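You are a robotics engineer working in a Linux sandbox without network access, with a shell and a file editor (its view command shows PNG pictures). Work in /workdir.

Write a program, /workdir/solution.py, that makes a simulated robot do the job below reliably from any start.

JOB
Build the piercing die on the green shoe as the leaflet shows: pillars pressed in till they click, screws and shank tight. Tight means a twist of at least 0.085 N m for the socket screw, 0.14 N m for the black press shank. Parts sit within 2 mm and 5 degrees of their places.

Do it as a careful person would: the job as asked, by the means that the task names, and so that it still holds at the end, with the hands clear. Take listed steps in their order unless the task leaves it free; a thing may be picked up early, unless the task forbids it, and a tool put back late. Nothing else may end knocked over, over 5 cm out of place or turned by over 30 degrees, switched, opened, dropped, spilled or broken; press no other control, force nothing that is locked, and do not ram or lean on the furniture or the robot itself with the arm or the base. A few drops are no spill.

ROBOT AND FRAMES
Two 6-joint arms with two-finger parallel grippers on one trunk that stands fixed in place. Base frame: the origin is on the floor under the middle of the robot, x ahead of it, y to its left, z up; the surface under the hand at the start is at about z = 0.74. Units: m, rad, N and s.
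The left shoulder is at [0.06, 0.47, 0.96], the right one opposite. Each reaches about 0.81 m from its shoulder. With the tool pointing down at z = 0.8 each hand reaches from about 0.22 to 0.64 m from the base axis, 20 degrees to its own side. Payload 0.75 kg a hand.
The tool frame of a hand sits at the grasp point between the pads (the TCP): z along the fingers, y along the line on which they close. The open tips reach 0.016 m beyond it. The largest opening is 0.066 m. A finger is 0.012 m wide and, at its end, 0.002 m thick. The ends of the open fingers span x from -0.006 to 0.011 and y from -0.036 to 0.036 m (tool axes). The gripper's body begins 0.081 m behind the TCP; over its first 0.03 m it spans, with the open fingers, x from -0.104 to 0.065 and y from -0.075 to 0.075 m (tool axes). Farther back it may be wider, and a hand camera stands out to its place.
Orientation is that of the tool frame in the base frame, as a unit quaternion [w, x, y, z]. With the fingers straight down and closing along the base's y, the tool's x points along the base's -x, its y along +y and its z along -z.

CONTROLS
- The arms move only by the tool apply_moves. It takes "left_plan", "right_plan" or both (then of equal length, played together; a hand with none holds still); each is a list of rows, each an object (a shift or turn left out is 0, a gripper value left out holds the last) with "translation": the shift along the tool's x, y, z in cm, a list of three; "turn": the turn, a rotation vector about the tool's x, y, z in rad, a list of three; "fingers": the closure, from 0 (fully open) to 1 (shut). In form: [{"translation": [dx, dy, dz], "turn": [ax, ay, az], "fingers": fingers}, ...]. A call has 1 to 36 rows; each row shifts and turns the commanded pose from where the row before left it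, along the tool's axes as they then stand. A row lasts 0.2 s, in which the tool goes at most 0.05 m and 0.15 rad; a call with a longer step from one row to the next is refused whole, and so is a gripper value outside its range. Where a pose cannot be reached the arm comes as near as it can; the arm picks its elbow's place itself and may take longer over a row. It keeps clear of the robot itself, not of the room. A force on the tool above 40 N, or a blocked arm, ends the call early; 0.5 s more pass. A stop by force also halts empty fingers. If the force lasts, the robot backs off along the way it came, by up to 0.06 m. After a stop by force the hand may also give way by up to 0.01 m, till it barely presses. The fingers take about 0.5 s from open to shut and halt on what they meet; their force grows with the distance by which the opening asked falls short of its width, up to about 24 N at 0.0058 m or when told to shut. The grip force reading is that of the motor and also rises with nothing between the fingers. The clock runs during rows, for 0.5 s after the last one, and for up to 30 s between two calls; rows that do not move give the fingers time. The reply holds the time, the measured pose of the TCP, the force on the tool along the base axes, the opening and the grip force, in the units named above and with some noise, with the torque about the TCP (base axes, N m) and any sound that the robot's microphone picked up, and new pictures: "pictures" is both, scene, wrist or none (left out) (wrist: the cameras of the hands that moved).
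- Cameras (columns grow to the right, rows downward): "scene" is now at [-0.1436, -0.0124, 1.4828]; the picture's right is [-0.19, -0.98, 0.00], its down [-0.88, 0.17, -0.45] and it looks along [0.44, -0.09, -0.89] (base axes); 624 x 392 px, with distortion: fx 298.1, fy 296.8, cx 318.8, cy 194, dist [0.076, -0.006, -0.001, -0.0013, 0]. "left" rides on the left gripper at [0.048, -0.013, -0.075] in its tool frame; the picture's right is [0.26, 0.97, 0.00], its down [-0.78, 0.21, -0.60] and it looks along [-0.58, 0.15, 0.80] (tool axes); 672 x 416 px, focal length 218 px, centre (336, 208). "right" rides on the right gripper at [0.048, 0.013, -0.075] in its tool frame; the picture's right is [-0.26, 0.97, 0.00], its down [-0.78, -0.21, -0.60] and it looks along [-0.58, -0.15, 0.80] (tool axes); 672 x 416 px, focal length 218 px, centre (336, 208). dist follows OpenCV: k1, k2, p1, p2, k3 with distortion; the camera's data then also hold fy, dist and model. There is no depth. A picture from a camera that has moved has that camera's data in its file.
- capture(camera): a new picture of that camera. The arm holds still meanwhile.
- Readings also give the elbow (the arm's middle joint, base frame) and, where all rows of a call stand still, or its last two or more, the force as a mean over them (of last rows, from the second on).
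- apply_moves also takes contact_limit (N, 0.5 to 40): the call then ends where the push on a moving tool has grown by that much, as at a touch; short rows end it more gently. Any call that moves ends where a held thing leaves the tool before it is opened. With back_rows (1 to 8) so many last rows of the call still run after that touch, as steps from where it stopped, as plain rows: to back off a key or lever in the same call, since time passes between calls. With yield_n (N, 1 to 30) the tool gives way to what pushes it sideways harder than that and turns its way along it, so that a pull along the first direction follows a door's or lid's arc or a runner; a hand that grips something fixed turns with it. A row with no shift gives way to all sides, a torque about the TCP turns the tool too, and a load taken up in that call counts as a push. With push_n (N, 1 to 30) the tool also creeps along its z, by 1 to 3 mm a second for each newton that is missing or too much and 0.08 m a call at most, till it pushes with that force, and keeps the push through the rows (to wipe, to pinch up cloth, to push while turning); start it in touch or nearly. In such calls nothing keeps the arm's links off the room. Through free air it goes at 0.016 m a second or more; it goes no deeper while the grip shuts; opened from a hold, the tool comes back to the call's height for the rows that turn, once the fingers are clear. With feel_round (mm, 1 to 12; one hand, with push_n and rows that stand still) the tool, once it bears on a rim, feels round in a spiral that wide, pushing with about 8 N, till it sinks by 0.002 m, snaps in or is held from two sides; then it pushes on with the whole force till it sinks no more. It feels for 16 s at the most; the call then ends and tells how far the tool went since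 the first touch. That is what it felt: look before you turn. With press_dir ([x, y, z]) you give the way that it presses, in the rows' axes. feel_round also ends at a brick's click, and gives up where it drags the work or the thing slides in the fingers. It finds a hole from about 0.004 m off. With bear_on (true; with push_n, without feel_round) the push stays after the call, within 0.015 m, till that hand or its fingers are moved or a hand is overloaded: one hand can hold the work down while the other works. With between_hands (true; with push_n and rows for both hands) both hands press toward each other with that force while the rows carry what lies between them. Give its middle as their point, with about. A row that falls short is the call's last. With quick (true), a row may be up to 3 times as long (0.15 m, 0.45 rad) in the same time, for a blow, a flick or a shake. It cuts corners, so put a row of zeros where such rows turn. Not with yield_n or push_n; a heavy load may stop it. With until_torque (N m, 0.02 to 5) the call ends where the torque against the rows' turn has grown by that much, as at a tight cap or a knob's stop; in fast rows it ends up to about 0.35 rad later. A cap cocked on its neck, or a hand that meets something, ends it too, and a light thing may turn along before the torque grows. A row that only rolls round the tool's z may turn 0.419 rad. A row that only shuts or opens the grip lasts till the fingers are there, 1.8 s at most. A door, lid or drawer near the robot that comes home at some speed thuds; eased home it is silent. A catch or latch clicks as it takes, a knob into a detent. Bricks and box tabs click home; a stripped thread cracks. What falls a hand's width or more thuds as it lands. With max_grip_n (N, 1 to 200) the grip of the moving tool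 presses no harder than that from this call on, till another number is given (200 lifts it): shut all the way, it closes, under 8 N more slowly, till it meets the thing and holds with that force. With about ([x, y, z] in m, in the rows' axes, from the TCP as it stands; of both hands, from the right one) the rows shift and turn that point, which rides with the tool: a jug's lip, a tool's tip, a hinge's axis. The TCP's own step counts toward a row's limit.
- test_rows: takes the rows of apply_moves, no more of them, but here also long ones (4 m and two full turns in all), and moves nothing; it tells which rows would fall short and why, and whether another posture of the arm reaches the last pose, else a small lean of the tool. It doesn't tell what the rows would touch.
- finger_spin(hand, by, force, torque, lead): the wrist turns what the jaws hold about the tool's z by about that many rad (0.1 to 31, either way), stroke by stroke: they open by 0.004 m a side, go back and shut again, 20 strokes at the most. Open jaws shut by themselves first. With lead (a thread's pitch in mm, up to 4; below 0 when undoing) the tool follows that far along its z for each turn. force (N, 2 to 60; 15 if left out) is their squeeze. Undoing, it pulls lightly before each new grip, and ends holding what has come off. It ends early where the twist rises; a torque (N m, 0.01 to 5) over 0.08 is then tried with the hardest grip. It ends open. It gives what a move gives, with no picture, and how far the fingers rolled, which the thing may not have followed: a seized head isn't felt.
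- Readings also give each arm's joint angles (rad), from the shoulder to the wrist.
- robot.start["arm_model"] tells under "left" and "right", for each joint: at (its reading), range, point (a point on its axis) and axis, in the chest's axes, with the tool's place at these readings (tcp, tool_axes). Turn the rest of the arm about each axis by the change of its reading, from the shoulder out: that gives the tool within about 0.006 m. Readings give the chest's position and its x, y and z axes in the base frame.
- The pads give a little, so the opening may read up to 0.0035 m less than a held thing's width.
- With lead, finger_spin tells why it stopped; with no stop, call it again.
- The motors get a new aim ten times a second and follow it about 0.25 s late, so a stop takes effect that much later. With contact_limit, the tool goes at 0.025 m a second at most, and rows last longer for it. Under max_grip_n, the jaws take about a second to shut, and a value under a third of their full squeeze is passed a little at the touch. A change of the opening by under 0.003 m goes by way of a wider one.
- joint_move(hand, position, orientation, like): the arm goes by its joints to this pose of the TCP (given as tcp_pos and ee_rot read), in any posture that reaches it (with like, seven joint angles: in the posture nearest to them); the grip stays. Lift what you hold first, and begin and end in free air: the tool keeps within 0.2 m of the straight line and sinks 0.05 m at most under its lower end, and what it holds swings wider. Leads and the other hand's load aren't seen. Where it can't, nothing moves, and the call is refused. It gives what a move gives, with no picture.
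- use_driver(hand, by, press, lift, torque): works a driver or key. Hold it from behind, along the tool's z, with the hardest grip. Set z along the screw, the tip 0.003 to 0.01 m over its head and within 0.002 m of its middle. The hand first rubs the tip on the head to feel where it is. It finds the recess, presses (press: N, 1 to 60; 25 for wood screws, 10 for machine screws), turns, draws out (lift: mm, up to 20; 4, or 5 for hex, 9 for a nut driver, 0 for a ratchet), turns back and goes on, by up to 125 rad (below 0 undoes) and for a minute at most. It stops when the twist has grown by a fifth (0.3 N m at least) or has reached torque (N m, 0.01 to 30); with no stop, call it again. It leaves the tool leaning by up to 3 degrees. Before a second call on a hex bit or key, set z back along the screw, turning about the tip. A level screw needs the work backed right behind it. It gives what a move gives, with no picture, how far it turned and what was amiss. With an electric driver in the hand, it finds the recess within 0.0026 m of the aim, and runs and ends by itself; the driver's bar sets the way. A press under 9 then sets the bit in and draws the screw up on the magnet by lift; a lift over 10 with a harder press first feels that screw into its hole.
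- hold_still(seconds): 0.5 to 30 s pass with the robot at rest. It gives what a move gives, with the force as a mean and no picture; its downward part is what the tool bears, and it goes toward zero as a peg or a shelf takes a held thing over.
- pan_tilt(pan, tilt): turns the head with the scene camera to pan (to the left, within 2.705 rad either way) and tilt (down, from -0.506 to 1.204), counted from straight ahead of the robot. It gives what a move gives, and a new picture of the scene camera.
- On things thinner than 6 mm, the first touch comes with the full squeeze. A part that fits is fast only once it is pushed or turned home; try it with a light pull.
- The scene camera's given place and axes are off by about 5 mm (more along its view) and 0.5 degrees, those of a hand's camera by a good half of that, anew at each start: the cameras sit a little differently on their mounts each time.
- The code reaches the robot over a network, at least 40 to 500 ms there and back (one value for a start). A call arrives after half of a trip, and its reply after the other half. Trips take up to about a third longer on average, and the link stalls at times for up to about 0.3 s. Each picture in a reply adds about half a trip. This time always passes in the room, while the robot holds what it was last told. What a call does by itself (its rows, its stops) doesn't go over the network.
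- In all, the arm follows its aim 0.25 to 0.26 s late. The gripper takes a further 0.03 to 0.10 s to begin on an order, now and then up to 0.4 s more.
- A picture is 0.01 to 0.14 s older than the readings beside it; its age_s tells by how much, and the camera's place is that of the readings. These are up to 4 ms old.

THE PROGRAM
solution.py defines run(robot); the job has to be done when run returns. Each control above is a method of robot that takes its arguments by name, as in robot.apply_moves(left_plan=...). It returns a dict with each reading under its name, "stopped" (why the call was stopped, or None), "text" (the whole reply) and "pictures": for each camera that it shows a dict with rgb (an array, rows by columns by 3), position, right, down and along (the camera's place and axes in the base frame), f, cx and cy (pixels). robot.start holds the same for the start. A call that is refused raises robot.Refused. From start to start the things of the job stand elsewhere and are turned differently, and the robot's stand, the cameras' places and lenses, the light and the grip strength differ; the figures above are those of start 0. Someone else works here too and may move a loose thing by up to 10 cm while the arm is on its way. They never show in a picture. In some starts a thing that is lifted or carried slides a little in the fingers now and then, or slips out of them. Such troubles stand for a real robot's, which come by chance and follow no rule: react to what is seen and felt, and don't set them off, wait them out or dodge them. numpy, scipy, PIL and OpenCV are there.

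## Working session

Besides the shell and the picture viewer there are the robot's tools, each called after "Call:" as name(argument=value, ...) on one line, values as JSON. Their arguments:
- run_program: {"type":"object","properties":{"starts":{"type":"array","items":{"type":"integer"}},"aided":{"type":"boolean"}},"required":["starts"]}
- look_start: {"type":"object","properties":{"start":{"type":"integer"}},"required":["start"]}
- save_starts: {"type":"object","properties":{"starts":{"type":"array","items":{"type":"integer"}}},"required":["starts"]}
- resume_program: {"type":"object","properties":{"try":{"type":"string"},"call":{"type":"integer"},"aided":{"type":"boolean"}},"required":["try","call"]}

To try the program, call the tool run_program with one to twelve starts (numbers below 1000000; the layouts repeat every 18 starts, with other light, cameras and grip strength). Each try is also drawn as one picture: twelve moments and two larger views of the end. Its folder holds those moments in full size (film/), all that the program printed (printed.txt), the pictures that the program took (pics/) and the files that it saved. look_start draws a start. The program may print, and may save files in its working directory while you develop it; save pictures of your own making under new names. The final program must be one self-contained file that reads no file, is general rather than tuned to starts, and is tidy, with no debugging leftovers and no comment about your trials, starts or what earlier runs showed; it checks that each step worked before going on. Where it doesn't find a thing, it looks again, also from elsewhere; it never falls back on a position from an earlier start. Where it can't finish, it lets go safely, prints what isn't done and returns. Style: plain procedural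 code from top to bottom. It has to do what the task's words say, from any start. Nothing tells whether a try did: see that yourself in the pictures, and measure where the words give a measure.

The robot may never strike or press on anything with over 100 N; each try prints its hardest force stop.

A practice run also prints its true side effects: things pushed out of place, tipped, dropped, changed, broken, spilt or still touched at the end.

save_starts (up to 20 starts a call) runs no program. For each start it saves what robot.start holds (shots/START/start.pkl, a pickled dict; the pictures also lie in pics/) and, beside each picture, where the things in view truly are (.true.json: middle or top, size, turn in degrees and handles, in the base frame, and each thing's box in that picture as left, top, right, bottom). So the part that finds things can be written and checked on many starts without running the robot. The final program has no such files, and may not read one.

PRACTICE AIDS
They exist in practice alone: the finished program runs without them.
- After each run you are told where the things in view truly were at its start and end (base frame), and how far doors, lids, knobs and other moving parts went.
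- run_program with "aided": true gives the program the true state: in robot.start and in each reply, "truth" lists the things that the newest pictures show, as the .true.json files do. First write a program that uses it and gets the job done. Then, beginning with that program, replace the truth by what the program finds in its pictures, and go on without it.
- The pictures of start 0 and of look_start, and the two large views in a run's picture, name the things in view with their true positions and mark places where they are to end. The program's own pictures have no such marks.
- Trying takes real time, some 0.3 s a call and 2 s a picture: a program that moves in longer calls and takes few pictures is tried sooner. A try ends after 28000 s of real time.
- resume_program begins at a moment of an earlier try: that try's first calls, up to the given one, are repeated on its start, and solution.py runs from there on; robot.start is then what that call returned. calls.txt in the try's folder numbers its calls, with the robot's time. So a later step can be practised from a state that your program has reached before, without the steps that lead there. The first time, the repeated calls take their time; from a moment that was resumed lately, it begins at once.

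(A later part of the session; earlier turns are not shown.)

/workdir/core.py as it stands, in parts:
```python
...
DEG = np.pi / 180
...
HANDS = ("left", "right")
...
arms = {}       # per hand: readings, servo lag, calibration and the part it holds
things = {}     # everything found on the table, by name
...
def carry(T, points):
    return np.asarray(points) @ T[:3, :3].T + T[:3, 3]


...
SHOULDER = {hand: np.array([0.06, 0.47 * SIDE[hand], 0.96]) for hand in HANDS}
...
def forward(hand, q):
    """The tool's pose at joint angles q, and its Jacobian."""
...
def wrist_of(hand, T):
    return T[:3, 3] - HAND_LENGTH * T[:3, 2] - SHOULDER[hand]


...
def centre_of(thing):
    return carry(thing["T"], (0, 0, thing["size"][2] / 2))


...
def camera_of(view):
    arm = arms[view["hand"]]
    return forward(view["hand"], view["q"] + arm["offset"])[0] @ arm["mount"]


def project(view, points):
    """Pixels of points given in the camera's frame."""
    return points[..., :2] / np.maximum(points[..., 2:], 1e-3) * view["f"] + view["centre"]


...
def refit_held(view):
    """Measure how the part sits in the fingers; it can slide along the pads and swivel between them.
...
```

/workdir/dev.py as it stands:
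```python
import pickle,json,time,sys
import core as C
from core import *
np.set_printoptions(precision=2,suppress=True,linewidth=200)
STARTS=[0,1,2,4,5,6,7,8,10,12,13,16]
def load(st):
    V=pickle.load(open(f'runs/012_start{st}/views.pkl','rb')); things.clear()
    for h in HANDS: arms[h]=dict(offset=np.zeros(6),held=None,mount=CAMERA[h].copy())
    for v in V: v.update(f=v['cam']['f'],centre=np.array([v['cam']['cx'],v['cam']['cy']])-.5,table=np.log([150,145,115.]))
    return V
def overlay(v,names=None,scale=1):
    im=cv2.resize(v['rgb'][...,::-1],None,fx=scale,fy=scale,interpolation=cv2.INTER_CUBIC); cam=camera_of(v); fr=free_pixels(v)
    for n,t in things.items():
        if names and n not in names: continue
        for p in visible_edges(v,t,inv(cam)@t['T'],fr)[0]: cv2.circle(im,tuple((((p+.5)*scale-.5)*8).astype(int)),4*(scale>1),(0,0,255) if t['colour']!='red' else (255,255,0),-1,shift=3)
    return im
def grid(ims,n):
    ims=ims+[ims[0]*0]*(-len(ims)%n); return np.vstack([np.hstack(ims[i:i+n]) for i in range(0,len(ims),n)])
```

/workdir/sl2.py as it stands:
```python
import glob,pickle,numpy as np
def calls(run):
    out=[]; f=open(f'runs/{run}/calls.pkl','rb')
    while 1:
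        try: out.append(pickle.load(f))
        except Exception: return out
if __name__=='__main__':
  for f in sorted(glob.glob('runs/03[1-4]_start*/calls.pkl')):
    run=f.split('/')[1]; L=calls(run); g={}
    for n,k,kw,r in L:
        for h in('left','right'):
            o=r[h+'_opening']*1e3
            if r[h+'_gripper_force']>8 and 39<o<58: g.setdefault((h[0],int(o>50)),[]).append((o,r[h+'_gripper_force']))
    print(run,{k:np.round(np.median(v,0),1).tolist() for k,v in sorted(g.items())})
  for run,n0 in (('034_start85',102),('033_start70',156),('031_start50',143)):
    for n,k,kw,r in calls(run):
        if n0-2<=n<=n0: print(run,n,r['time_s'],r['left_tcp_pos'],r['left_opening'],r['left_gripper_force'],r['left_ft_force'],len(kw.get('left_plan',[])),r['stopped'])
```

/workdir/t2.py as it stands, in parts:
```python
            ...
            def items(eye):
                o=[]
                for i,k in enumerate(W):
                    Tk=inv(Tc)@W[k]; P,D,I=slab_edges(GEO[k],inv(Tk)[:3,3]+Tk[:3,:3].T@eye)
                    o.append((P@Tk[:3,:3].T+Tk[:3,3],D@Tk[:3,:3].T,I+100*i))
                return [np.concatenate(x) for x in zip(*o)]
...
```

```bash
cd /workdir; cat > t41.py <<'E'
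import sys,glob
from dev import *
from sl2 import calls
np.set_printoptions(precision=3,suppress=True,linewidth=200)
out=[]
for f in sorted(glob.glob('runs/03[0-5]_start*/calls.pkl')):
    run=f.split('/')[1]; L=calls(run)
    for (n0,_,_,r0),(n,k,kw,r) in zip(L,L[1:]):
        for hand in HANDS:
            rows=kw.get(hand+'_plan')
            o=r0[hand+'_opening']
            if not rows or not(r0[hand+'_gripper_force']>8 and .039<o<.058) or any('fingers' in x for x in rows): continue
            q0=np.delete(r0[hand+'_joint angles'],2); q=np.delete(r[hand+'_joint angles'],2); T=forward(hand,q0)[0]
            d=T[:3,:3]@sum((np.array(x.get('translation',[0,0,0])) for x in rows),np.zeros(3))*10
            if d[2]>20 and len(rows)<9:
                w=2.3*np.sin(q0[1]+.2)+11.4*np.hypot(*wrist_of(hand,T)[:2]); arm=np.hypot(*(T[:2,3]-SHOULDER[hand][:2]))
                out.append((w+(.58 if o>.05 else .5)*9.81*arm,run,n,hand,w,arm,o,d[2],(r[hand+'_tcp_pos'][2]-r0[hand+'_tcp_pos'][2])*1e3,(q-q0)[1],q0[1],r[hand+'_ft_force'][2]))
out.sort(reverse=True); print(len(out))
for o in out[:60]: print('M%.2f %s %d %s w%.2f arm%.3f o%.3f cmd%.0f rose%.0f dq1 %.3f q1 %.2f Fz%.0f'%o)
E
python t41.py
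```

```text
277
M12.17 035_start94 132 right w8.78 arm0.597 o0.055 cmd28 rose-4 dq1 -0.002 q1 1.05 Fz-15
M12.17 035_start94 130 right w8.76 arm0.599 o0.055 cmd52 rose5 dq1 0.002 q1 1.05 Fz-20
M12.12 031_start58 122 left w8.62 arm0.615 o0.056 cmd22 rose-1 dq1 0.000 q1 0.99 Fz-7
M12.11 031_start58 101 left w8.61 arm0.614 o0.056 cmd22 rose0 dq1 0.002 q1 1.00 Fz-8
M12.02 035_start96 227 left w8.64 arm0.595 o0.056 cmd22 rose1 dq1 -0.001 q1 0.98 Fz-8
M11.87 033_start59 101 left w8.56 arm0.582 o0.056 cmd22 rose0 dq1 0.000 q1 0.97 Fz-6
M11.82 033_start59 125 left w8.51 arm0.581 o0.056 cmd21 rose2 dq1 0.000 q1 0.95 Fz-7
M11.80 034_start78 147 left w8.42 arm0.595 o0.056 cmd22 rose1 dq1 -0.002 q1 0.92 Fz-6
M11.79 035_start107 289 left w8.45 arm0.588 o0.056 cmd23 rose1 dq1 0.000 q1 0.92 Fz-6
M11.78 035_start107 267 left w8.44 arm0.587 o0.056 cmd39 rose1 dq1 -0.007 q1 0.92 Fz-10
M11.77 035_start100 188 right w8.36 arm0.599 o0.056 cmd52 rose3 dq1 -0.002 q1 0.93 Fz-22
M11.76 031_start50 217 left w8.44 arm0.585 o0.056 cmd21 rose0 dq1 0.000 q1 0.93 Fz-8
M11.76 035_start107 268 left w8.42 arm0.587 o0.056 cmd34 rose10 dq1 -0.009 q1 0.92 Fz-18
M11.75 031_start50 193 left w8.44 arm0.583 o0.056 cmd21 rose-0 dq1 -0.003 q1 0.94 Fz-4
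M11.74 035_start100 190 right w8.36 arm0.594 o0.056 cmd37 rose2 dq1 0.000 q1 0.93 Fz-14
M11.74 035_start99 411 left w8.45 arm0.577 o0.056 cmd63 rose24 dq1 -0.034 q1 0.92 Fz-12
M11.73 035_start90 297 left w8.60 arm0.550 o0.056 cmd41 rose22 dq1 -0.046 q1 1.06 Fz-13
M11.73 035_start105 135 left w8.43 arm0.580 o0.056 cmd22 rose-0 dq1 0.000 q1 0.93 Fz-7
M11.72 035_start107 270 left w8.37 arm0.588 o0.056 cmd23 rose24 dq1 -0.038 q1 0.87 Fz-7
M11.70 035_start100 245 right w8.31 arm0.595 o0.056 cmd52 rose3 dq1 -0.003 q1 0.92 Fz-21
M11.70 035_start105 285 left w8.33 arm0.593 o0.056 cmd69 rose25 dq1 -0.033 q1 0.90 Fz-13
M11.70 034_start70 149 left w8.52 arm0.559 o0.056 cmd36 rose1 dq1 -0.011 q1 0.96 Fz-9
M11.69 034_start70 145 left w8.52 arm0.558 o0.056 cmd29 rose0 dq1 -0.003 q1 0.96 Fz-10
M11.68 034_start70 153 left w8.50 arm0.558 o0.056 cmd20 rose0 dq1 0.000 q1 0.95 Fz-6
M11.68 034_start85 91 left w8.50 arm0.558 o0.056 cmd21 rose0 dq1 0.000 q1 0.96 Fz-9
M11.66 035_start100 251 right w8.30 arm0.591 o0.056 cmd22 rose-1 dq1 0.000 q1 0.91 Fz-10
M11.64 035_start100 324 left w8.47 arm0.557 o0.056 cmd20 rose0 dq1 0.002 q1 0.95 Fz-7
M11.64 035_start105 188 left w8.54 arm0.545 o0.056 cmd41 rose19 dq1 -0.034 q1 1.04 Fz-14
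M11.62 033_start70 145 left w8.45 arm0.557 o0.056 cmd21 rose1 dq1 -0.002 q1 0.94 Fz-7
M11.61 031_start46 154 left w8.45 arm0.555 o0.056 cmd20 rose-0 dq1 0.000 q1 0.95 Fz-8
M11.60 034_start78 126 left w8.22 arm0.594 o0.056 cmd22 rose0 dq1 0.000 q1 0.89 Fz-7
M11.59 035_start105 268 left w8.21 arm0.594 o0.056 cmd69 rose25 dq1 -0.042 q1 0.87 Fz-13
M11.58 034_start12 95 left w8.44 arm0.553 o0.056 cmd21 rose0 dq1 0.000 q1 0.94 Fz-8
M11.58 034_start82 183 left w8.42 arm0.555 o0.056 cmd20 rose0 dq1 0.000 q1 0.92 Fz-5
M11.57 033_start66 97 left w8.42 arm0.554 o0.056 cmd20 rose-0 dq1 0.000 q1 0.93 Fz-9
M11.57 033_start54 121 left w8.41 arm0.555 o0.056 cmd21 rose2 dq1 0.000 q1 0.93 Fz-7
M11.54 034_start12 116 left w8.40 arm0.552 o0.056 cmd20 rose0 dq1 0.000 q1 0.92 Fz-5
M11.54 031_start46 173 left w8.39 arm0.554 o0.056 cmd20 rose0 dq1 0.001 q1 0.92 Fz-5
M11.52 035_start99 338 left w8.29 arm0.568 o0.056 cmd21 rose0 dq1 -0.002 q1 0.88 Fz-12
M11.52 033_start55 124 left w8.37 arm0.553 o0.056 cmd21 rose-0 dq1 0.000 q1 0.92 Fz-10
M11.51 034_start81 138 left w8.36 arm0.554 o0.056 cmd20 rose0 dq1 0.000 q1 0.90 Fz-6
M11.51 035_start99 334 left w8.28 arm0.568 o0.056 cmd47 rose6 dq1 -0.002 q1 0.89 Fz-22
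M11.50 031_start45 142 left w8.35 arm0.554 o0.056 cmd21 rose0 dq1 0.000 q1 0.90 Fz-4
M11.50 035_start91 224 left w8.34 arm0.555 o0.056 cmd20 rose0 dq1 0.000 q1 0.89 Fz-7
M11.46 033_start70 198 right w8.32 arm0.552 o0.056 cmd22 rose1 dq1 -0.001 q1 0.90 Fz-3
M11.46 035_start96 145 right w8.39 arm0.540 o0.056 cmd46 rose19 dq1 -0.031 q1 0.94 Fz-15
M11.46 033_start70 199 right w8.32 arm0.551 o0.056 cmd21 rose0 dq1 -0.002 q1 0.90 Fz-13
M11.46 033_start70 269 right w8.31 arm0.553 o0.056 cmd56 rose20 dq1 -0.022 q1 0.88 Fz-13
M11.45 035_start99 400 left w8.19 arm0.574 o0.056 cmd61 rose24 dq1 -0.040 q1 0.86 Fz-13
M11.45 033_start70 196 right w8.31 arm0.553 o0.056 cmd53 rose5 dq1 -0.002 q1 0.91 Fz-27
M11.45 033_start70 200 right w8.32 arm0.551 o0.056 cmd22 rose2 dq1 -0.002 q1 0.90 Fz-23
M11.45 033_start70 288 right w8.30 arm0.553 o0.056 cmd54 rose2 dq1 -0.004 q1 0.88 Fz-20
M11.45 035_start99 150 left w8.23 arm0.566 o0.056 cmd51 rose5 dq1 -0.002 q1 0.88 Fz-20
M11.45 033_start70 229 right w8.30 arm0.553 o0.056 cmd57 rose1 dq1 -0.002 q1 0.88 Fz-18
M11.43 033_start70 206 right w8.32 arm0.548 o0.056 cmd21 rose2 dq1 -0.002 q1 0.89 Fz-20
M11.43 033_start70 203 right w8.32 arm0.548 o0.056 cmd21 rose0 dq1 -0.001 q1 0.90 Fz-12
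M11.43 033_start55 146 left w8.29 arm0.553 o0.056 cmd20 rose0 dq1 0.000 q1 0.89 Fz-5
M11.43 033_start62 448 right w8.41 arm0.616 o0.042 cmd21 rose0 dq1 0.002 q1 0.89 Fz-8
M11.43 035_start99 152 left w8.24 arm0.561 o0.056 cmd21 rose-1 dq1 -0.001 q1 0.88 Fz-11
M11.43 033_start70 204 right w8.31 arm0.548 o0.056 cmd22 rose1 dq1 -0.002 q1 0.89 Fz-20
```

```bash
cd /workdir; sed -i 's/if d\[2\]>20 and/if d[2]>38 and/; s/out\[:60\]/out[:70]/' t41.py; python t41.py | awk '{print}' | cut -c1-110
```

```text
82
M12.17 035_start94 130 right w8.76 arm0.599 o0.055 cmd52 rose5 dq1 0.002 q1 1.05 Fz-20
M11.78 035_start107 267 left w8.44 arm0.587 o0.056 cmd39 rose1 dq1 -0.007 q1 0.92 Fz-10
M11.77 035_start100 188 right w8.36 arm0.599 o0.056 cmd52 rose3 dq1 -0.002 q1 0.93 Fz-22
M11.74 035_start99 411 left w8.45 arm0.577 o0.056 cmd63 rose24 dq1 -0.034 q1 0.92 Fz-12
M11.73 035_start90 297 left w8.60 arm0.550 o0.056 cmd41 rose22 dq1 -0.046 q1 1.06 Fz-13
M11.70 035_start100 245 right w8.31 arm0.595 o0.056 cmd52 rose3 dq1 -0.003 q1 0.92 Fz-21
M11.70 035_start105 285 left w8.33 arm0.593 o0.056 cmd69 rose25 dq1 -0.033 q1 0.90 Fz-13
M11.64 035_start105 188 left w8.54 arm0.545 o0.056 cmd41 rose19 dq1 -0.034 q1 1.04 Fz-14
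M11.59 035_start105 268 left w8.21 arm0.594 o0.056 cmd69 rose25 dq1 -0.042 q1 0.87 Fz-13
M11.51 035_start99 334 left w8.28 arm0.568 o0.056 cmd47 rose6 dq1 -0.002 q1 0.89 Fz-22
M11.46 035_start96 145 right w8.39 arm0.540 o0.056 cmd46 rose19 dq1 -0.031 q1 0.94 Fz-15
M11.46 033_start70 269 right w8.31 arm0.553 o0.056 cmd56 rose20 dq1 -0.022 q1 0.88 Fz-13
M11.45 035_start99 400 left w8.19 arm0.574 o0.056 cmd61 rose24 dq1 -0.040 q1 0.86 Fz-13
M11.45 033_start70 196 right w8.31 arm0.553 o0.056 cmd53 rose5 dq1 -0.002 q1 0.91 Fz-27
M11.45 033_start70 288 right w8.30 arm0.553 o0.056 cmd54 rose2 dq1 -0.004 q1 0.88 Fz-20
M11.45 035_start99 150 left w8.23 arm0.566 o0.056 cmd51 rose5 dq1 -0.002 q1 0.88 Fz-20
M11.45 033_start70 229 right w8.30 arm0.553 o0.056 cmd57 rose1 dq1 -0.002 q1 0.88 Fz-18
M11.42 035_start101 108 right w8.36 arm0.537 o0.056 cmd46 rose20 dq1 -0.036 q1 0.91 Fz-14
M11.40 035_start99 440 right w8.14 arm0.574 o0.056 cmd55 rose28 dq1 -0.044 q1 0.86 Fz-13
M11.39 035_start104 598 right w8.55 arm0.580 o0.042 cmd47 rose1 dq1 -0.004 q1 1.00 Fz-20
M11.39 033_start70 249 right w8.27 arm0.548 o0.056 cmd53 rose17 dq1 -0.026 q1 0.90 Fz-20
M11.37 035_start100 302 left w8.26 arm0.546 o0.056 cmd47 rose6 dq1 0.000 q1 0.90 Fz-20
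M11.31 035_start104 657 right w8.49 arm0.576 o0.042 cmd46 rose3 dq1 0.000 q1 0.98 Fz-2
M11.27 035_start93 208 left w8.36 arm0.512 o0.056 cmd39 rose20 dq1 -0.039 q1 0.98 Fz-13
M11.25 035_start99 388 left w7.98 arm0.574 o0.055 cmd60 rose26 dq1 -0.047 q1 0.82 Fz-12
M11.20 035_start107 975 right w8.45 arm0.560 o0.042 cmd45 rose2 dq1 -0.002 q1 0.97 Fz-18
M11.19 035_start100 374 left w8.16 arm0.531 o0.056 cmd44 rose19 dq1 -0.030 q1 0.89 Fz-14
M11.16 035_start97 775 right w8.34 arm0.575 o0.042 cmd47 rose2 dq1 -0.001 q1 0.95 Fz-19
M11.15 035_start104 258 right w8.14 arm0.528 o0.056 cmd45 rose20 dq1 -0.033 q1 0.85 Fz-12
M11.13 034_start77 152 right w8.07 arm0.536 o0.056 cmd45 rose23 dq1 -0.037 q1 0.83 Fz-12
M11.09 035_start105 217 left w7.74 arm0.588 o0.056 cmd68 rose25 dq1 -0.043 q1 0.79 Fz-14
M11.06 035_start99 376 left w7.80 arm0.574 o0.055 cmd67 rose26 dq1 -0.041 q1 0.79 Fz-14
M11.05 035_start107 1034 right w8.33 arm0.555 o0.042 cmd46 rose3 dq1 -0.002 q1 0.94 Fz-21
M11.00 035_start107 707 right w8.35 arm0.540 o0.042 cmd44 rose21 dq1 -0.028 q1 0.94 Fz-13
M10.99 035_start105 200 left w7.67 arm0.583 o0.056 cmd57 rose17 dq1 -0.031 q1 0.76 Fz-14
M10.94 035_start107 186 left w8.11 arm0.497 o0.056 cmd42 rose20 dq1 -0.031 q1 0.88 Fz-14
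M10.79 035_start101 175 left w7.80 arm0.525 o0.056 cmd38 rose20 dq1 -0.040 q1 0.88 Fz-14
M10.73 035_start90 754 right w7.99 arm0.559 o0.042 cmd55 rose18 dq1 -0.023 q1 0.74 Fz-15
M10.71 035_start100 715 right w8.00 arm0.552 o0.042 cmd59 rose18 dq1 -0.012 q1 0.74 Fz-14
M10.69 035_start97 234 left w7.72 arm0.521 o0.056 cmd45 rose22 dq1 -0.040 q1 0.75 Fz-12
M10.65 034_start82 171 left w7.75 arm0.510 o0.056 cmd43 rose19 dq1 -0.032 q1 0.78 Fz-13
M10.64 031_start46 163 left w7.74 arm0.509 o0.056 cmd43 rose20 dq1 -0.038 q1 0.78 Fz-13
M10.57 035_start100 333 left w7.68 arm0.508 o0.056 cmd43 rose20 dq1 -0.032 q1 0.77 Fz-14
M10.55 035_start107 252 left w7.58 arm0.523 o0.056 cmd43 rose22 dq1 -0.035 q1 0.74 Fz-13
M10.55 035_start91 540 right w8.09 arm0.502 o0.042 cmd40 rose16 dq1 -0.028 q1 0.89 Fz-15
M10.50 035_start104 188 right w7.36 arm0.552 o0.056 cmd46 rose19 dq1 -0.039 q1 0.73 Fz-15
M10.47 035_start99 242 left w7.33 arm0.552 o0.056 cmd60 rose27 dq1 -0.045 q1 0.70 Fz-12
M10.36 035_start90 688 right w7.66 arm0.549 o0.042 cmd56 rose15 dq1 -0.007 q1 0.67 Fz-15
M10.35 035_start90 700 right w7.65 arm0.550 o0.042 cmd55 rose14 dq1 -0.012 q1 0.66 Fz-13
M10.35 035_start90 722 right w7.65 arm0.549 o0.042 cmd56 rose15 dq1 -0.015 q1 0.66 Fz-14
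M10.35 035_start90 710 right w7.65 arm0.549 o0.042 cmd54 rose14 dq1 -0.015 q1 0.66 Fz-14
M10.33 035_start90 676 right w7.63 arm0.550 o0.042 cmd55 rose15 dq1 -0.012 q1 0.66 Fz-14
M10.32 035_start90 664 right w7.60 arm0.554 o0.042 cmd56 rose15 dq1 -0.025 q1 0.65 Fz-16
M10.27 034_start77 109 left w7.48 arm0.490 o0.056 cmd41 rose22 dq1 -0.040 q1 0.73 Fz-13
M10.23 035_start94 85 left w7.62 arm0.460 o0.056 cmd40 rose19 dq1 -0.035 q1 0.77 Fz-15
M10.23 031_start58 88 left w7.62 arm0.459 o0.056 cmd39 rose18 dq1 -0.035 q1 0.77 Fz-15
M10.23 033_start59 113 left w7.45 arm0.489 o0.056 cmd41 rose21 dq1 -0.040 q1 0.73 Fz-14
M10.21 033_start62 572 right w7.58 arm0.536 o0.042 cmd42 rose16 dq1 -0.033 q1 0.77 Fz-14
M10.15 033_start70 154 left w7.37 arm0.488 o0.056 cmd40 rose20 dq1 -0.033 q1 0.71 Fz-12
M10.14 034_start70 165 left w7.36 arm0.489 o0.056 cmd41 rose19 dq1 -0.037 q1 0.70 Fz-14
M10.11 035_start97 857 left w7.57 arm0.518 o0.042 cmd50 rose26 dq1 -0.030 q1 0.66 Fz-13
M10.08 031_start44 104 left w7.33 arm0.483 o0.056 cmd40 rose22 dq1 -0.042 q1 0.70 Fz-12
M10.08 033_start62 137 left w7.33 arm0.483 o0.056 cmd40 rose21 dq1 -0.038 q1 0.70 Fz-12
M10.02 031_start58 111 left w7.12 arm0.511 o0.056 cmd42 rose19 dq1 -0.035 q1 0.67 Fz-14
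M9.85 035_start99 228 left w6.99 arm0.502 o0.056 cmd42 rose23 dq1 -0.047 q1 0.67 Fz-12
M9.78 034_start70 675 right w7.33 arm0.498 o0.042 cmd40 rose18 dq1 -0.036 q1 0.70 Fz-14
M9.75 035_start91 150 left w6.90 arm0.502 o0.056 cmd41 rose18 dq1 -0.038 q1 0.64 Fz-16
M9.74 035_start94 241 right w7.03 arm0.476 o0.055 cmd47 rose16 dq1 -0.035 q1 0.69 Fz-16
M9.73 033_start62 599 left w7.31 arm0.492 o0.042 cmd47 rose23 dq1 -0.031 q1 0.62 Fz-14
M9.72 035_start94 229 right w7.00 arm0.477 o0.055 cmd47 rose12 dq1 -0.026 q1 0.68 Fz-15
```

```bash
cd /workdir; cat > t42.py <<'E'
import glob,re,sys,numpy as np
np.set_printoptions(precision=1,suppress=True,linewidth=200)
D={}
for f in sorted(glob.glob('runs/03[1-5]_start*/out.txt')):
    base=None; acc=None; mode=None
    for l in open(f):
        m=re.search(r'fit (\w+ ?\w*) s[\d.]+ n\d+ \[.*?\] true-belief \[(.*?)\]',l)
        if m and not m.group(1).startswith('die s'): base=np.array(m.group(2).split(),float); acc=np.zeros(6); first=True
        m=re.search(r'^\s*(\d+).*held (\w+) ?\w* ([\d. ]+)\[(.*?)\] true-belief \[(.*?)\]',l)
        if m and base is not None:
            ch=np.array(m.group(4).split(),float); tb=np.array(m.group(5).split(),float); acc=acc+ch
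            D.setdefault(m.group(2),[]).append((f[5:-8],int(m.group(1)),m.group(3),ch,tb-base,tb[2]-base[2]+acc[2]))
for k,L in D.items():
    e=np.array([x[4][2] for x in L]); s=np.array([x[5] for x in L])
    print(k,len(L),'z err pct',np.percentile(e,[1,5,50,95,99]),'true slide pct',np.percentile(s,[1,5,50,95,99]))
for k in sys.argv[1:]:
    for x in D[k]:
        if abs(x[4][2])>2.2 or abs(x[5])>2.2: print(*x[:5],'%.1f'%x[5])
E
python t42.py punch
```

```text
spring 203 z err pct [-2.2 -1.2  0.2  2.1  2.5] true slide pct [-14.   -2.5   0.1   1.5   2.2]
screw 198 z err pct [-10.6  -8.7   0.2   3.3   5.8] true slide pct [-9.6 -8.6  0.   1.7  3.5]
die 93 z err pct [-4.4 -4.1  0.5  1.3  2. ] true slide pct [-5.  -4.4  0.4  1.2  1.9]
stripper 104 z err pct [-72.  -20.2  -0.2   0.9   2.5] true slide pct [-71.3 -18.6  -0.2   0.9   2.8]
pillar 123 z err pct [-12.8 -11.3  -0.8   0.5   1.4] true slide pct [-11.4 -10.3  -0.4   0.6   2.9]
punch 233 z err pct [-11.8  -7.2   0.1   3.8   6.8] true slide pct [-12.2  -7.1   0.    1.1   4.3]
blue 38 z err pct [-1.  -0.8 -0.2  1.1  1.8] true slide pct [-0.9 -0.7  0.   1.2  1.8]
shank 25 z err pct [-2.8 -2.4  0.3  1.3  1.9] true slide pct [-5.8 -4.8 -0.3  0.8  1.4]
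031_start39 514 0.68 0.61 0.79  [-2.7 -2.3 -4.5 -0.   2.1 -0.1] [3.1 1.6 4.7] 0.4
031_start46 475 0.70 0.72 0.79  [ 3.5 -4.1 -5.9  0.6 -3.7 -0. ] [-1.9  1.2  6.1] 0.9
031_start46 489 0.66 0.85  [-2.8  6.2  1.3  0.5  6.7 -0. ] [-0.6  0.6 -4.7] -3.4
031_start46 500 0.78 0.79 0.79  [ 0.1  0.2  0.1  0.3  0.2 -0. ] [-1.5  2.8 -4.9] -4.8
031_start49 449 0.79 0.68 1.00  [ 4.5 -4.5 -6.7 -0.   5.  -0. ] [-2.7  2.4  6.9] 0.2
031_start49 452 0.98  [ 0.2  0.1 -0.1 -0.1  0.1  0. ] [-2.7  2.3  7.2] 0.4
031_start49 489 0.67 0.68 0.69  [ 0.2  0.5  0.  -0.1 -0.2 -0. ] [-1.3 -3.5 -7.5] -7.5
031_start49 501 0.60 0.66 0.73  [-0.9 -3.2 -2.4  0.1  5.5  0. ] [-0.9 -3.1 -4.5] -6.9
031_start49 515 0.53 0.57 0.65  [-0.8 -2.4 -0.1  0.2  4.2 -0. ] [-2.2 -4.5 -4.2] -4.3
031_start49 575 0.64 0.73 0.95  [ 4.8 -3.7 -6.2 -0.1  5.   0. ] [-3.   2.8  6.1] -0.1
031_start49 578 0.84  [ 0.3  0.  -0.  -0.   0.1  0. ] [-2.6  1.8  6.8] 0.6
033_start59 555 0.72 0.87  [-1.2  3.4  0.2  0.1  4.1  0. ] [  0.4  -0.2 -11.2] -11.0
033_start62 468 0.91  [-0.  -0.1 -0.1 -0.1 -0.2  0. ] [ 1.4 -0.3  3.7] 3.4
033_start62 494 0.90  [-0.6 -0.6  0.2 -1.  -0.   0. ] [ 0.2 -0.2  3.9] 4.7
033_start62 518 0.91  [ 0.3 -0.1 -0.1 -0.1 -0.2 -0. ] [ 1.  -0.8  2.5] 2.6
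033_start62 548 0.85  [ 0.4 -0.2  0.2 -0.5 -0.1  0. ] [1.7 0.9 2.6] 2.8
034_start0 485 0.49 0.81  [ 0.7 -0.5 -3.9 -0.2 -1.5 -0. ] [-0.6 -0.5 -0.9] -4.8
034_start0 488 0.85  [-0.5  0.2  0.  -0.3  0.3 -0. ] [ 0.6 -1.1 -0.9] -4.8
034_start0 511 0.75 0.82 0.82  [0.7 0.4 0.  0.6 0.2 0. ] [ -1.    0.6 -11.5] -11.5
034_start2 453 0.72 0.83  [ 0.1 -0.2 -5.3  0.2  0.5  0.2] [-0.5  0.  -0.2] -5.4
034_start55 471 0.59 0.61 0.62 0.71 0.40 0.64 0.30 0.59 0.24  [ 29.5  -8.6   6.7   0.  -32.   -0. ] [-16.1   4.1  -2. ] 4.7
034_start55 474 0.64 0.69 0.70  [ 0.1  0.2 -0.  -0.  -0.2  0. ] [ -0.7 -16.5   6.2] 12.9
034_start70 524 0.80  [ 0.  -0.1  0.1 -0.2  0.1  0. ] [-0.3 -1.5 -3.3] -3.3
034_start70 545 0.77 0.85  [-1.5  3.8  0.2  0.3  4.8  0.1] [  0.8  -0.9 -13.1] -12.9
034_start70 564 0.73 0.91  [-1.7  3.5  0.2  0.1  4.5  0. ] [ -0.2  -1.  -12.6] -12.4
034_start70 627 0.88  [ 0.2 -0.2 -0.1  0.2 -0.2  0. ] [ 0.7 -1.5 -2.4] -2.6
034_start70 650 0.85  [ 0.3 -0.2 -0.2  0.4 -0.2  0. ] [ 0.3 -0.8 -2.4] -2.8
035_start100 718 0.62 0.85  [ 0.   0.3 -5.3 -0.2 -3.8 -0.1] [-4.6  0.5 -9.9] -15.2
035_start107 766 0.67 0.69 0.70  [-0.2 -0.  -0.2  0.2 -0.  -0. ] [-1.5  0.9 -1.9] -3.3
035_start107 795 0.57 0.62 0.76  [ 3.3 -0.9 -5.6  0.1  3.  -0. ] [-5.2  0.1  5. ] -0.6
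035_start107 798 0.77 0.77 0.76  [-0.1 -0.2 -0.1  0.1 -0.1 -0. ] [-5.6  3.9  2. ] -3.7
035_start107 824 0.52 0.59 0.70  [ 3.8 -0.3 -5.9  0.9  2.6  0. ] [-5.3  0.1  5.8] -0.1
035_start107 827 0.85  [ 0.2 -0.2 -0.2  0.2 -0.2 -0. ] [-6.4  3.   2.8] -3.3
035_start107 888 0.43 0.48 0.52  [ 0.6  0.8 -3.5  0.8  2.1 -0. ] [-1.3 -1.1  3.8] 0.3
035_start107 891 0.62 0.66 0.81  [ 1.4 -3.6 -6.4  0.8 -0.2  0. ] [-4.3  4.   6.7] -3.2
035_start107 905 0.63 0.68 0.76  [-2.6  3.8  3.9 -1.   3.3 -0.1] [-2.   3.9 -7. ] -3.1
035_start90 667 0.86  [0.2 0.4 0.1 1.  1.1 1. ] [ -6.2  -1.3 -11.8] -11.7
035_start90 679 0.85  [ 0.1  0.2 -0.   0.6  0.3 -0.5] [-13.7  -0.6 -11.4] -11.4
035_start90 691 0.85  [ 0.1  0.1 -0.1  0.6  0.2 -0. ] [-15.4  -0.4 -11.2] -11.3
035_start90 703 0.84  [ 0.  -0.5  0.   0.4 -0.5  0. ] [-15.9  -0.3 -11.1] -11.1
035_start90 713 0.85  [ 0.  -0.   0.2  0.3 -0.1 -0. ] [-15.6   0.2 -11.7] -11.5
035_start90 725 0.82  [ 0.1 -0.1  0.2  0.1  0.1  0.1] [-15.5   0.2 -11.7] -11.5
035_start91 544 0.75 0.79 0.79  [ 0.1  0.  -4.6  1.1  0.5 -0.1] [ 0.9 -1.4  1.5] -3.2
035_start93 615 0.65 0.66 0.74  [-1.2  0.8 -1.5  0.7  3.   0. ] [-0.4 -0.8  2.3] 0.8
035_start96 780 0.88  [ 0.5 -0.3 -0.2  0.2 -0.4  0. ] [-1.8  1.3 -1.9] -2.3
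035_start97 627 0.70 0.69 0.80  [ 2.  -0.5 -3.6  0.2  1.2  0. ] [-2.9  0.1  4. ] 0.4
035_start97 630 0.77 0.78 0.77  [ 0.1 -0.   0.   0.1 -0.1 -0. ] [-2.1  0.9  3. ] -0.6
035_start97 707 0.64 0.66 0.72  [ 0.7  0.2 -3.   0.6  1.5  0. ] [-1.2 -0.4  3.2] 0.2
```

```bash
cd /workdir; python - <<'E'
s=open('t42.py').read()
s=s.replace(r"held (\w+) ?\w* ([\d. ]+)",r"held ([a-z]+(?: plate)?)(?: \d)? ([\d. ]+)").replace("if m and not m.group(1).startswith('die s'): base=","if m and not m.group(1).startswith('die s'): base=").replace("""        m=re.search(r'^\\s*(\\d+).*held""","""        if 'pick_up' in l: cnt=0
        m=re.search(r'^\\s*(\\d+).*held""").replace("if m and base is not None:","if m and base is not None and (cnt:=cnt+1)<=2:")
open('t42.py','w').write(s)
E
python t42.py punch screw
```

```text
spring 203 z err pct [-2.2 -1.2  0.2  2.1  2.5] true slide pct [-14.   -2.5   0.1   1.5   2.2]
screw 176 z err pct [-2.9 -0.9  0.3  3.5  7.5] true slide pct [-3.8 -1.3  0.1  1.9  3.5]
die plate 88 z err pct [-2.2 -0.4  0.5  1.3  2. ] true slide pct [-4.1 -0.4  0.4  1.3  1.9]
stripper 88 z err pct [-35.7  -1.5  -0.1   1.1   2.6] true slide pct [-35.8  -5.5  -0.2   0.9   2.8]
pillar 108 z err pct [-3.2 -2.5 -0.7  0.6  1.5] true slide pct [-4.5 -3.1 -0.3  0.7  3.1]
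punch plate 56 z err pct [-0.8 -0.6  0.2  1.2  1.4] true slide pct [-4.2 -1.   0.   0.7  1.1]
punch 160 z err pct [-2.4 -1.5  0.2  5.   6.8] true slide pct [-4.2 -2.6  0.1  1.4  4.7]
blue plate 38 z err pct [-1.  -0.8 -0.2  1.1  1.8] true slide pct [-0.9 -0.7  0.   1.2  1.8]
shank 24 z err pct [-2.3 -1.8  0.3  1.3  1.9] true slide pct [-4.7 -2.  -0.3  0.8  1.4]
031_start39 514 0.68 0.61 0.79  [-2.7 -2.3 -4.5 -0.   2.1 -0.1] [3.1 1.6 4.7] 0.4
031_start46 475 0.70 0.72 0.79  [ 3.5 -4.1 -5.9  0.6 -3.7 -0. ] [-1.9  1.2  6.1] 0.9
031_start49 449 0.79 0.68 1.00  [ 4.5 -4.5 -6.7 -0.   5.  -0. ] [-2.7  2.4  6.9] 0.2
031_start49 452 0.98  [ 0.2  0.1 -0.1 -0.1  0.1  0. ] [-2.7  2.3  7.2] 0.4
031_start49 575 0.64 0.73 0.95  [ 4.8 -3.7 -6.2 -0.1  5.   0. ] [-3.   2.8  6.1] -0.1
031_start49 578 0.84  [ 0.3  0.  -0.  -0.   0.1  0. ] [-2.6  1.8  6.8] 0.6
033_start62 468 0.91  [-0.  -0.1 -0.1 -0.1 -0.2  0. ] [ 1.4 -0.3  3.7] 3.4
033_start62 494 0.90  [-0.6 -0.6  0.2 -1.  -0.   0. ] [ 0.2 -0.2  3.9] 4.7
033_start62 518 0.91  [ 0.3 -0.1 -0.1 -0.1 -0.2 -0. ] [ 1.  -0.8  2.5] 2.6
033_start62 548 0.85  [ 0.4 -0.2  0.2 -0.5 -0.1  0. ] [1.7 0.9 2.6] 2.8
034_start0 485 0.49 0.81  [ 0.7 -0.5 -3.9 -0.2 -1.5 -0. ] [-0.6 -0.5 -0.9] -4.8
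034_start0 488 0.85  [-0.5  0.2  0.  -0.3  0.3 -0. ] [ 0.6 -1.1 -0.9] -4.8
034_start55 471 0.59 0.61 0.62 0.71 0.40 0.64 0.30 0.59 0.24  [ 29.5  -8.6   6.7   0.  -32.   -0. ] [-16.1   4.1  -2. ] 4.7
034_start55 474 0.64 0.69 0.70  [ 0.1  0.2 -0.  -0.  -0.2  0. ] [ -0.7 -16.5   6.2] 12.9
034_start70 524 0.80  [ 0.  -0.1  0.1 -0.2  0.1  0. ] [-0.3 -1.5 -3.3] -3.3
034_start70 627 0.88  [ 0.2 -0.2 -0.1  0.2 -0.2  0. ] [ 0.7 -1.5 -2.4] -2.6
034_start70 650 0.85  [ 0.3 -0.2 -0.2  0.4 -0.2  0. ] [ 0.3 -0.8 -2.4] -2.8
035_start107 766 0.67 0.69 0.70  [-0.2 -0.  -0.2  0.2 -0.  -0. ] [-1.5  0.9 -1.9] -3.3
035_start107 795 0.57 0.62 0.76  [ 3.3 -0.9 -5.6  0.1  3.  -0. ] [-5.2  0.1  5. ] -0.6
035_start107 798 0.77 0.77 0.76  [-0.1 -0.2 -0.1  0.1 -0.1 -0. ] [-5.6  3.9  2. ] -3.7
035_start107 824 0.52 0.59 0.70  [ 3.8 -0.3 -5.9  0.9  2.6  0. ] [-5.3  0.1  5.8] -0.1
035_start107 827 0.85  [ 0.2 -0.2 -0.2  0.2 -0.2 -0. ] [-6.4  3.   2.8] -3.3
035_start107 888 0.43 0.48 0.52  [ 0.6  0.8 -3.5  0.8  2.1 -0. ] [-1.3 -1.1  3.8] 0.3
035_start107 891 0.62 0.66 0.81  [ 1.4 -3.6 -6.4  0.8 -0.2  0. ] [-4.3  4.   6.7] -3.2
035_start93 615 0.65 0.66 0.74  [-1.2  0.8 -1.5  0.7  3.   0. ] [-0.4 -0.8  2.3] 0.8
035_start96 780 0.88  [ 0.5 -0.3 -0.2  0.2 -0.4  0. ] [-1.8  1.3 -1.9] -2.3
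035_start97 627 0.70 0.69 0.80  [ 2.  -0.5 -3.6  0.2  1.2  0. ] [-2.9  0.1  4. ] 0.4
035_start97 630 0.77 0.78 0.77  [ 0.1 -0.   0.   0.1 -0.1 -0. ] [-2.1  0.9  3. ] -0.6
035_start97 707 0.64 0.66 0.72  [ 0.7  0.2 -3.   0.6  1.5  0. ] [-1.2 -0.4  3.2] 0.2
031_start39 140 0.70 0.78 0.92  [ 1.6 -1.6 -4.7  0.4  0.3 -0. ] [-1.5  1.6  5.2] 0.5
031_start39 143 0.83  [-0.1  0.1  0.   0.1  0.2 -0. ] [-1.6  0.5  3.6] -1.1
031_start45 62 0.77 0.85 0.96  [ 0.7 -0.  -3.   0.1  1.8 -0. ] [-5.2  0.5  5.6] 0.8
031_start46 99 0.71 0.73 0.84  [ 1.7 -1.1 -3.2 -0.   0.2  0. ] [-2.1  0.8  3.2] 0.0
031_start46 102 0.77 0.78 0.78  [-0.  -0.  -0.1 -0.3 -0.   0. ] [-3.5  0.7  2.9] -0.4
031_start50 234 0.92  [-0.   0.1 -0.2  0.1 -0.3  0. ] [ 3.6  0.9 -2.1] -2.4
031_start52 90 0.91  [-0.2 -0.   0.2 -0.4  0.3  0. ] [-4.4 -2.   3.9] 4.6
031_start58 140 0.78 0.79 0.79  [ 0.2 -0.1 -0.1  0.1 -0.1 -0. ] [1.1 0.4 3.5] 3.5
033_start54 449 0.65 0.67 0.73  [ 0.3  2.  -4.   0.5  1.6 -0. ] [-1.6 -4.   5.6] 1.8
033_start55 62 0.86  [ 0.3 -0.3  0.1  0.3 -0.2  0. ] [ 2.  -1.2 -2.9] -2.5
033_start55 239 0.89  [ 0.   0.   0.  -0.2 -0.  -0. ] [-0.8 -0.7  3.1] 3.1
033_start62 231 0.92  [ 0.  -0.2 -0.  -0.7  0.1  0. ] [ 0.2 -3.2  3.3] 3.6
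034_start55 64 0.88  [ 0.  -0.3  0.2  0.2  0.2  0. ] [ 2.3 -0.8 -3.1] -2.6
034_start55 151 0.74 0.74 0.80  [ 0.7 -1.1 -2.4 -0.2 -0.2  0. ] [-0.9  1.3  2.5] 0.1
034_start55 226 0.62 0.71 0.79  [-0.4 -0.5  3.8 -0.  -6.5  0. ] [ 2.9  0.2 -3.8] 0.0
034_start55 229 0.76 0.71 0.70  [0. 0. 0. 0. 0. 0.] [ 1.8  2.5 -0.8] 3.0
034_start70 274 0.71 0.78 0.79  [ 0.8  2.1 -3.   0.4 -1.9  0. ] [-0.6 -2.6  3. ] -0.1
034_start77 344 0.53 0.59 0.59 0.72 0.62 0.81  [  3.7  -1.9 -19.9  -1.5 -23.5  -1.2] [-2.   0.7 13.2] -6.7
034_start77 347 0.86  [-0.2 -0.2 -0.  -0.7 -0.1  0.1] [ 6.9 -5.7 13.2] -6.7
035_start91 61 0.87  [-0.  -0.2 -0.1  0.1 -0.2  0. ] [ 2.  -0.1 -2.6] -2.8
035_start91 321 0.81  [ 0.2  0.1  0.1  0.3 -0.1  0. ] [-2.  -0.5  2.8] 3.0
035_start96 240 0.80 0.81 0.91  [ 1.8 -0.7 -5.1  0.5  0.7 -0. ] [-2.4  1.6  5.4] 0.3
035_start96 243 0.80  [ 0.1 -0.  -0.1  0.2 -0.  -0. ] [-2.8  2.7  4. ] -1.2
```

```bash
cd /workdir; ls -d runs/*/views | wc -l; ls -d runs/*/views | head -3; cat > t43.py <<'E'
"""refit_held on logged views"""
import glob,re,sys,os
from dev import *
np.set_printoptions(precision=1,suppress=True,linewidth=200)
def view(run,n):
    v,a,t=pickle.load(open(f'runs/{run}/views/{n}.pkl','rb')); v['rgb']=cv2.imdecode(v['rgb'],1); arms.update(a); things.clear(); things.update(t); return v
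def cases(kinds,pat='03[1-9]'):
  for f in sorted(glob.glob(f'runs/{pat}_start*/out.txt')):
    run=f.split('/')[1]; base=None; cnt=9
    for l in open(f):
        m=re.search(r'fit (\w+ ?\w*) s[\d.]+ n\d+ \[.*?\] true-belief \[(.*?)\]',l)
        if m and not m.group(1).startswith('die s'): base=np.array(m.group(2).split(),float)
        if 'pick_up' in l: cnt=0
        m=re.search(r'^\s*(\d+).*held ([a-z]+(?: plate)?)(?: \d)? ([\d. ]+)\[(.*?)\] true-belief \[(.*?)\]',l)
        if m and (cnt:=cnt+1)==1 and m.group(2) in kinds and os.path.exists(f'runs/{run}/views/{m.group(1)}.pkl'):
            ch=np.array(m.group(4).split(),float); tb=np.array(m.group(5).split(),float)
            yield run,int(m.group(1)),ch,tb,base
if __name__=='__main__':
  E=[]
  for run,n,ch,tb,base in cases(sys.argv[1:]):
    v=view(run,n); th=things[arms[v['hand']]['held']]; T0=th['T']; c0=centre_of(th); sc=[]; f=C.fit
    T1=T0.copy(); T1[:3,:3]=T0[:3,:3]@cv2.Rodrigues(ch[3:]*DEG)[0]; T1[:3,3]+=ch[:3]*1e-3
    truth=centre_of(dict(th,T=T1))+(tb-base)*1e-3
    def ff(*a): r=f(*a); sc.append('%.2f/%d'%(r['score'],r['count'])); return r
    C.fit=ff; C.refit_held(v); C.fit=f
    e=(centre_of(th)-truth)*1e3; E.append(np.linalg.norm(e)); real=(truth-c0)*1e3
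    if E[-1]>3 or np.linalg.norm(real)>3: print(run,n,arms[v['hand']]['held'],*sc,'real',real,'left',e)
  print(len(E),np.percentile(E,[50,90,95,99]))
E
python t43.py punch screw
```

```text
44
runs/030_start13/views
runs/030_start7/views
runs/031_start36/views
031_start39 140 screw 1 0.70/39 0.78/38 0.92/39 real [ 0.  -0.1  0.5] left [ 1.5 -1.6 -5.2]
031_start46 99 screw 2 0.72/42 0.73/42 0.84/43 real [-0.4 -0.3 -0. ] left [ 2.1 -0.8 -3.2]
031_start49 449 punch 4 0.55/23 0.62/23 1.00/19 real [ 0.1 -0.5  0.1] left [ 2.7 -2.4 -6.9]
031_start49 475 punch 4 0.47/56 0.61/50 0.62/51 real [ 0.1  0.1 -0.2] left [-0.   3.1 -0.4]
031_start49 575 punch 4 0.64/20 0.74/20 0.94/17 real [ 0.   0.6 -0.2] left [ 2.9 -2.7 -6. ]
033_start62 545 punch 1 0.71/64 0.73/65 0.85/64 real [-0.1  0.7  0.2] left [-2.4 -0.4  3.6]
034_start0 485 punch 4 0.49/72 0.81/73 real [-0.4 -0.5 -4.8] left [0.6 0.4 0.9]
034_start55 226 screw 2 0.61/39 0.64/38 0.83/37 real [ 0.6 -0.3 -0.1] left [-3.5 -0.1  5.9]
034_start78 503 punch 2 0.63/66 0.68/65 0.75/66 real [-0.7 -0.7 -0.7] left [ 2.8 -0.3 -1.8]
035_start107 763 punch 4 0.66/72 0.73/74 0.77/72 real [ 0.6 -0.7  0.2] left [ 3.4 -0.2 -3.6]
035_start107 795 punch 3 0.58/66 0.62/68 0.75/70 real [-0.6 -1.2 -0.6] left [ 5.2 -0.1 -5. ]
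035_start107 824 punch 2 0.52/67 0.56/67 0.70/67 real [-0.6 -1.1 -0.1] left [ 5.3 -0.1 -5.8]
035_start96 240 screw 2 0.80/42 0.80/41 0.91/43 real [-0.5  0.7  0.3] left [ 2.4 -1.6 -5.4]
035_start97 627 punch 4 0.69/61 0.69/62 0.80/59 real [-0.5 -0.8  0.4] left [ 3. -0. -4.]
035_start97 707 punch 2 0.63/50 0.67/51 0.72/51 real [ 0.  -0.8  0.2] left [ 1.2  0.4 -3.2]
170 [0.8 2.5 4.7 7.4]
```

```bash
cd /workdir; cat > t44.py <<'E'
from t43 import *
ims=[]
for a in sys.argv[1:]:
    run,n=a.split('/'); v=view(run,int(n)); name=arms[v['hand']]['held']; th=things[name]; T0=th['T']
    u=project(v,carry(inv(camera_of(v))@T0,(0,0,th['size'][2]*.75))).astype(int); s=5
    crop=lambda im:im[(u[1]-35)*s:(u[1]+35)*s,(u[0]-35)*s:(u[0]+35)*s]
    A=crop(overlay(v,['x'],s)); B=crop(overlay(v,[name],s)); C.refit_held(v); D=crop(overlay(v,[name],s)); ims.append(np.vstack([A,B,D]))
cv2.imwrite('v/a.png',np.hstack(ims))
E
python t44.py 035_start107/824 035_start96/240 035_start97/627 034_start0/485
```

```text
(no output)
```

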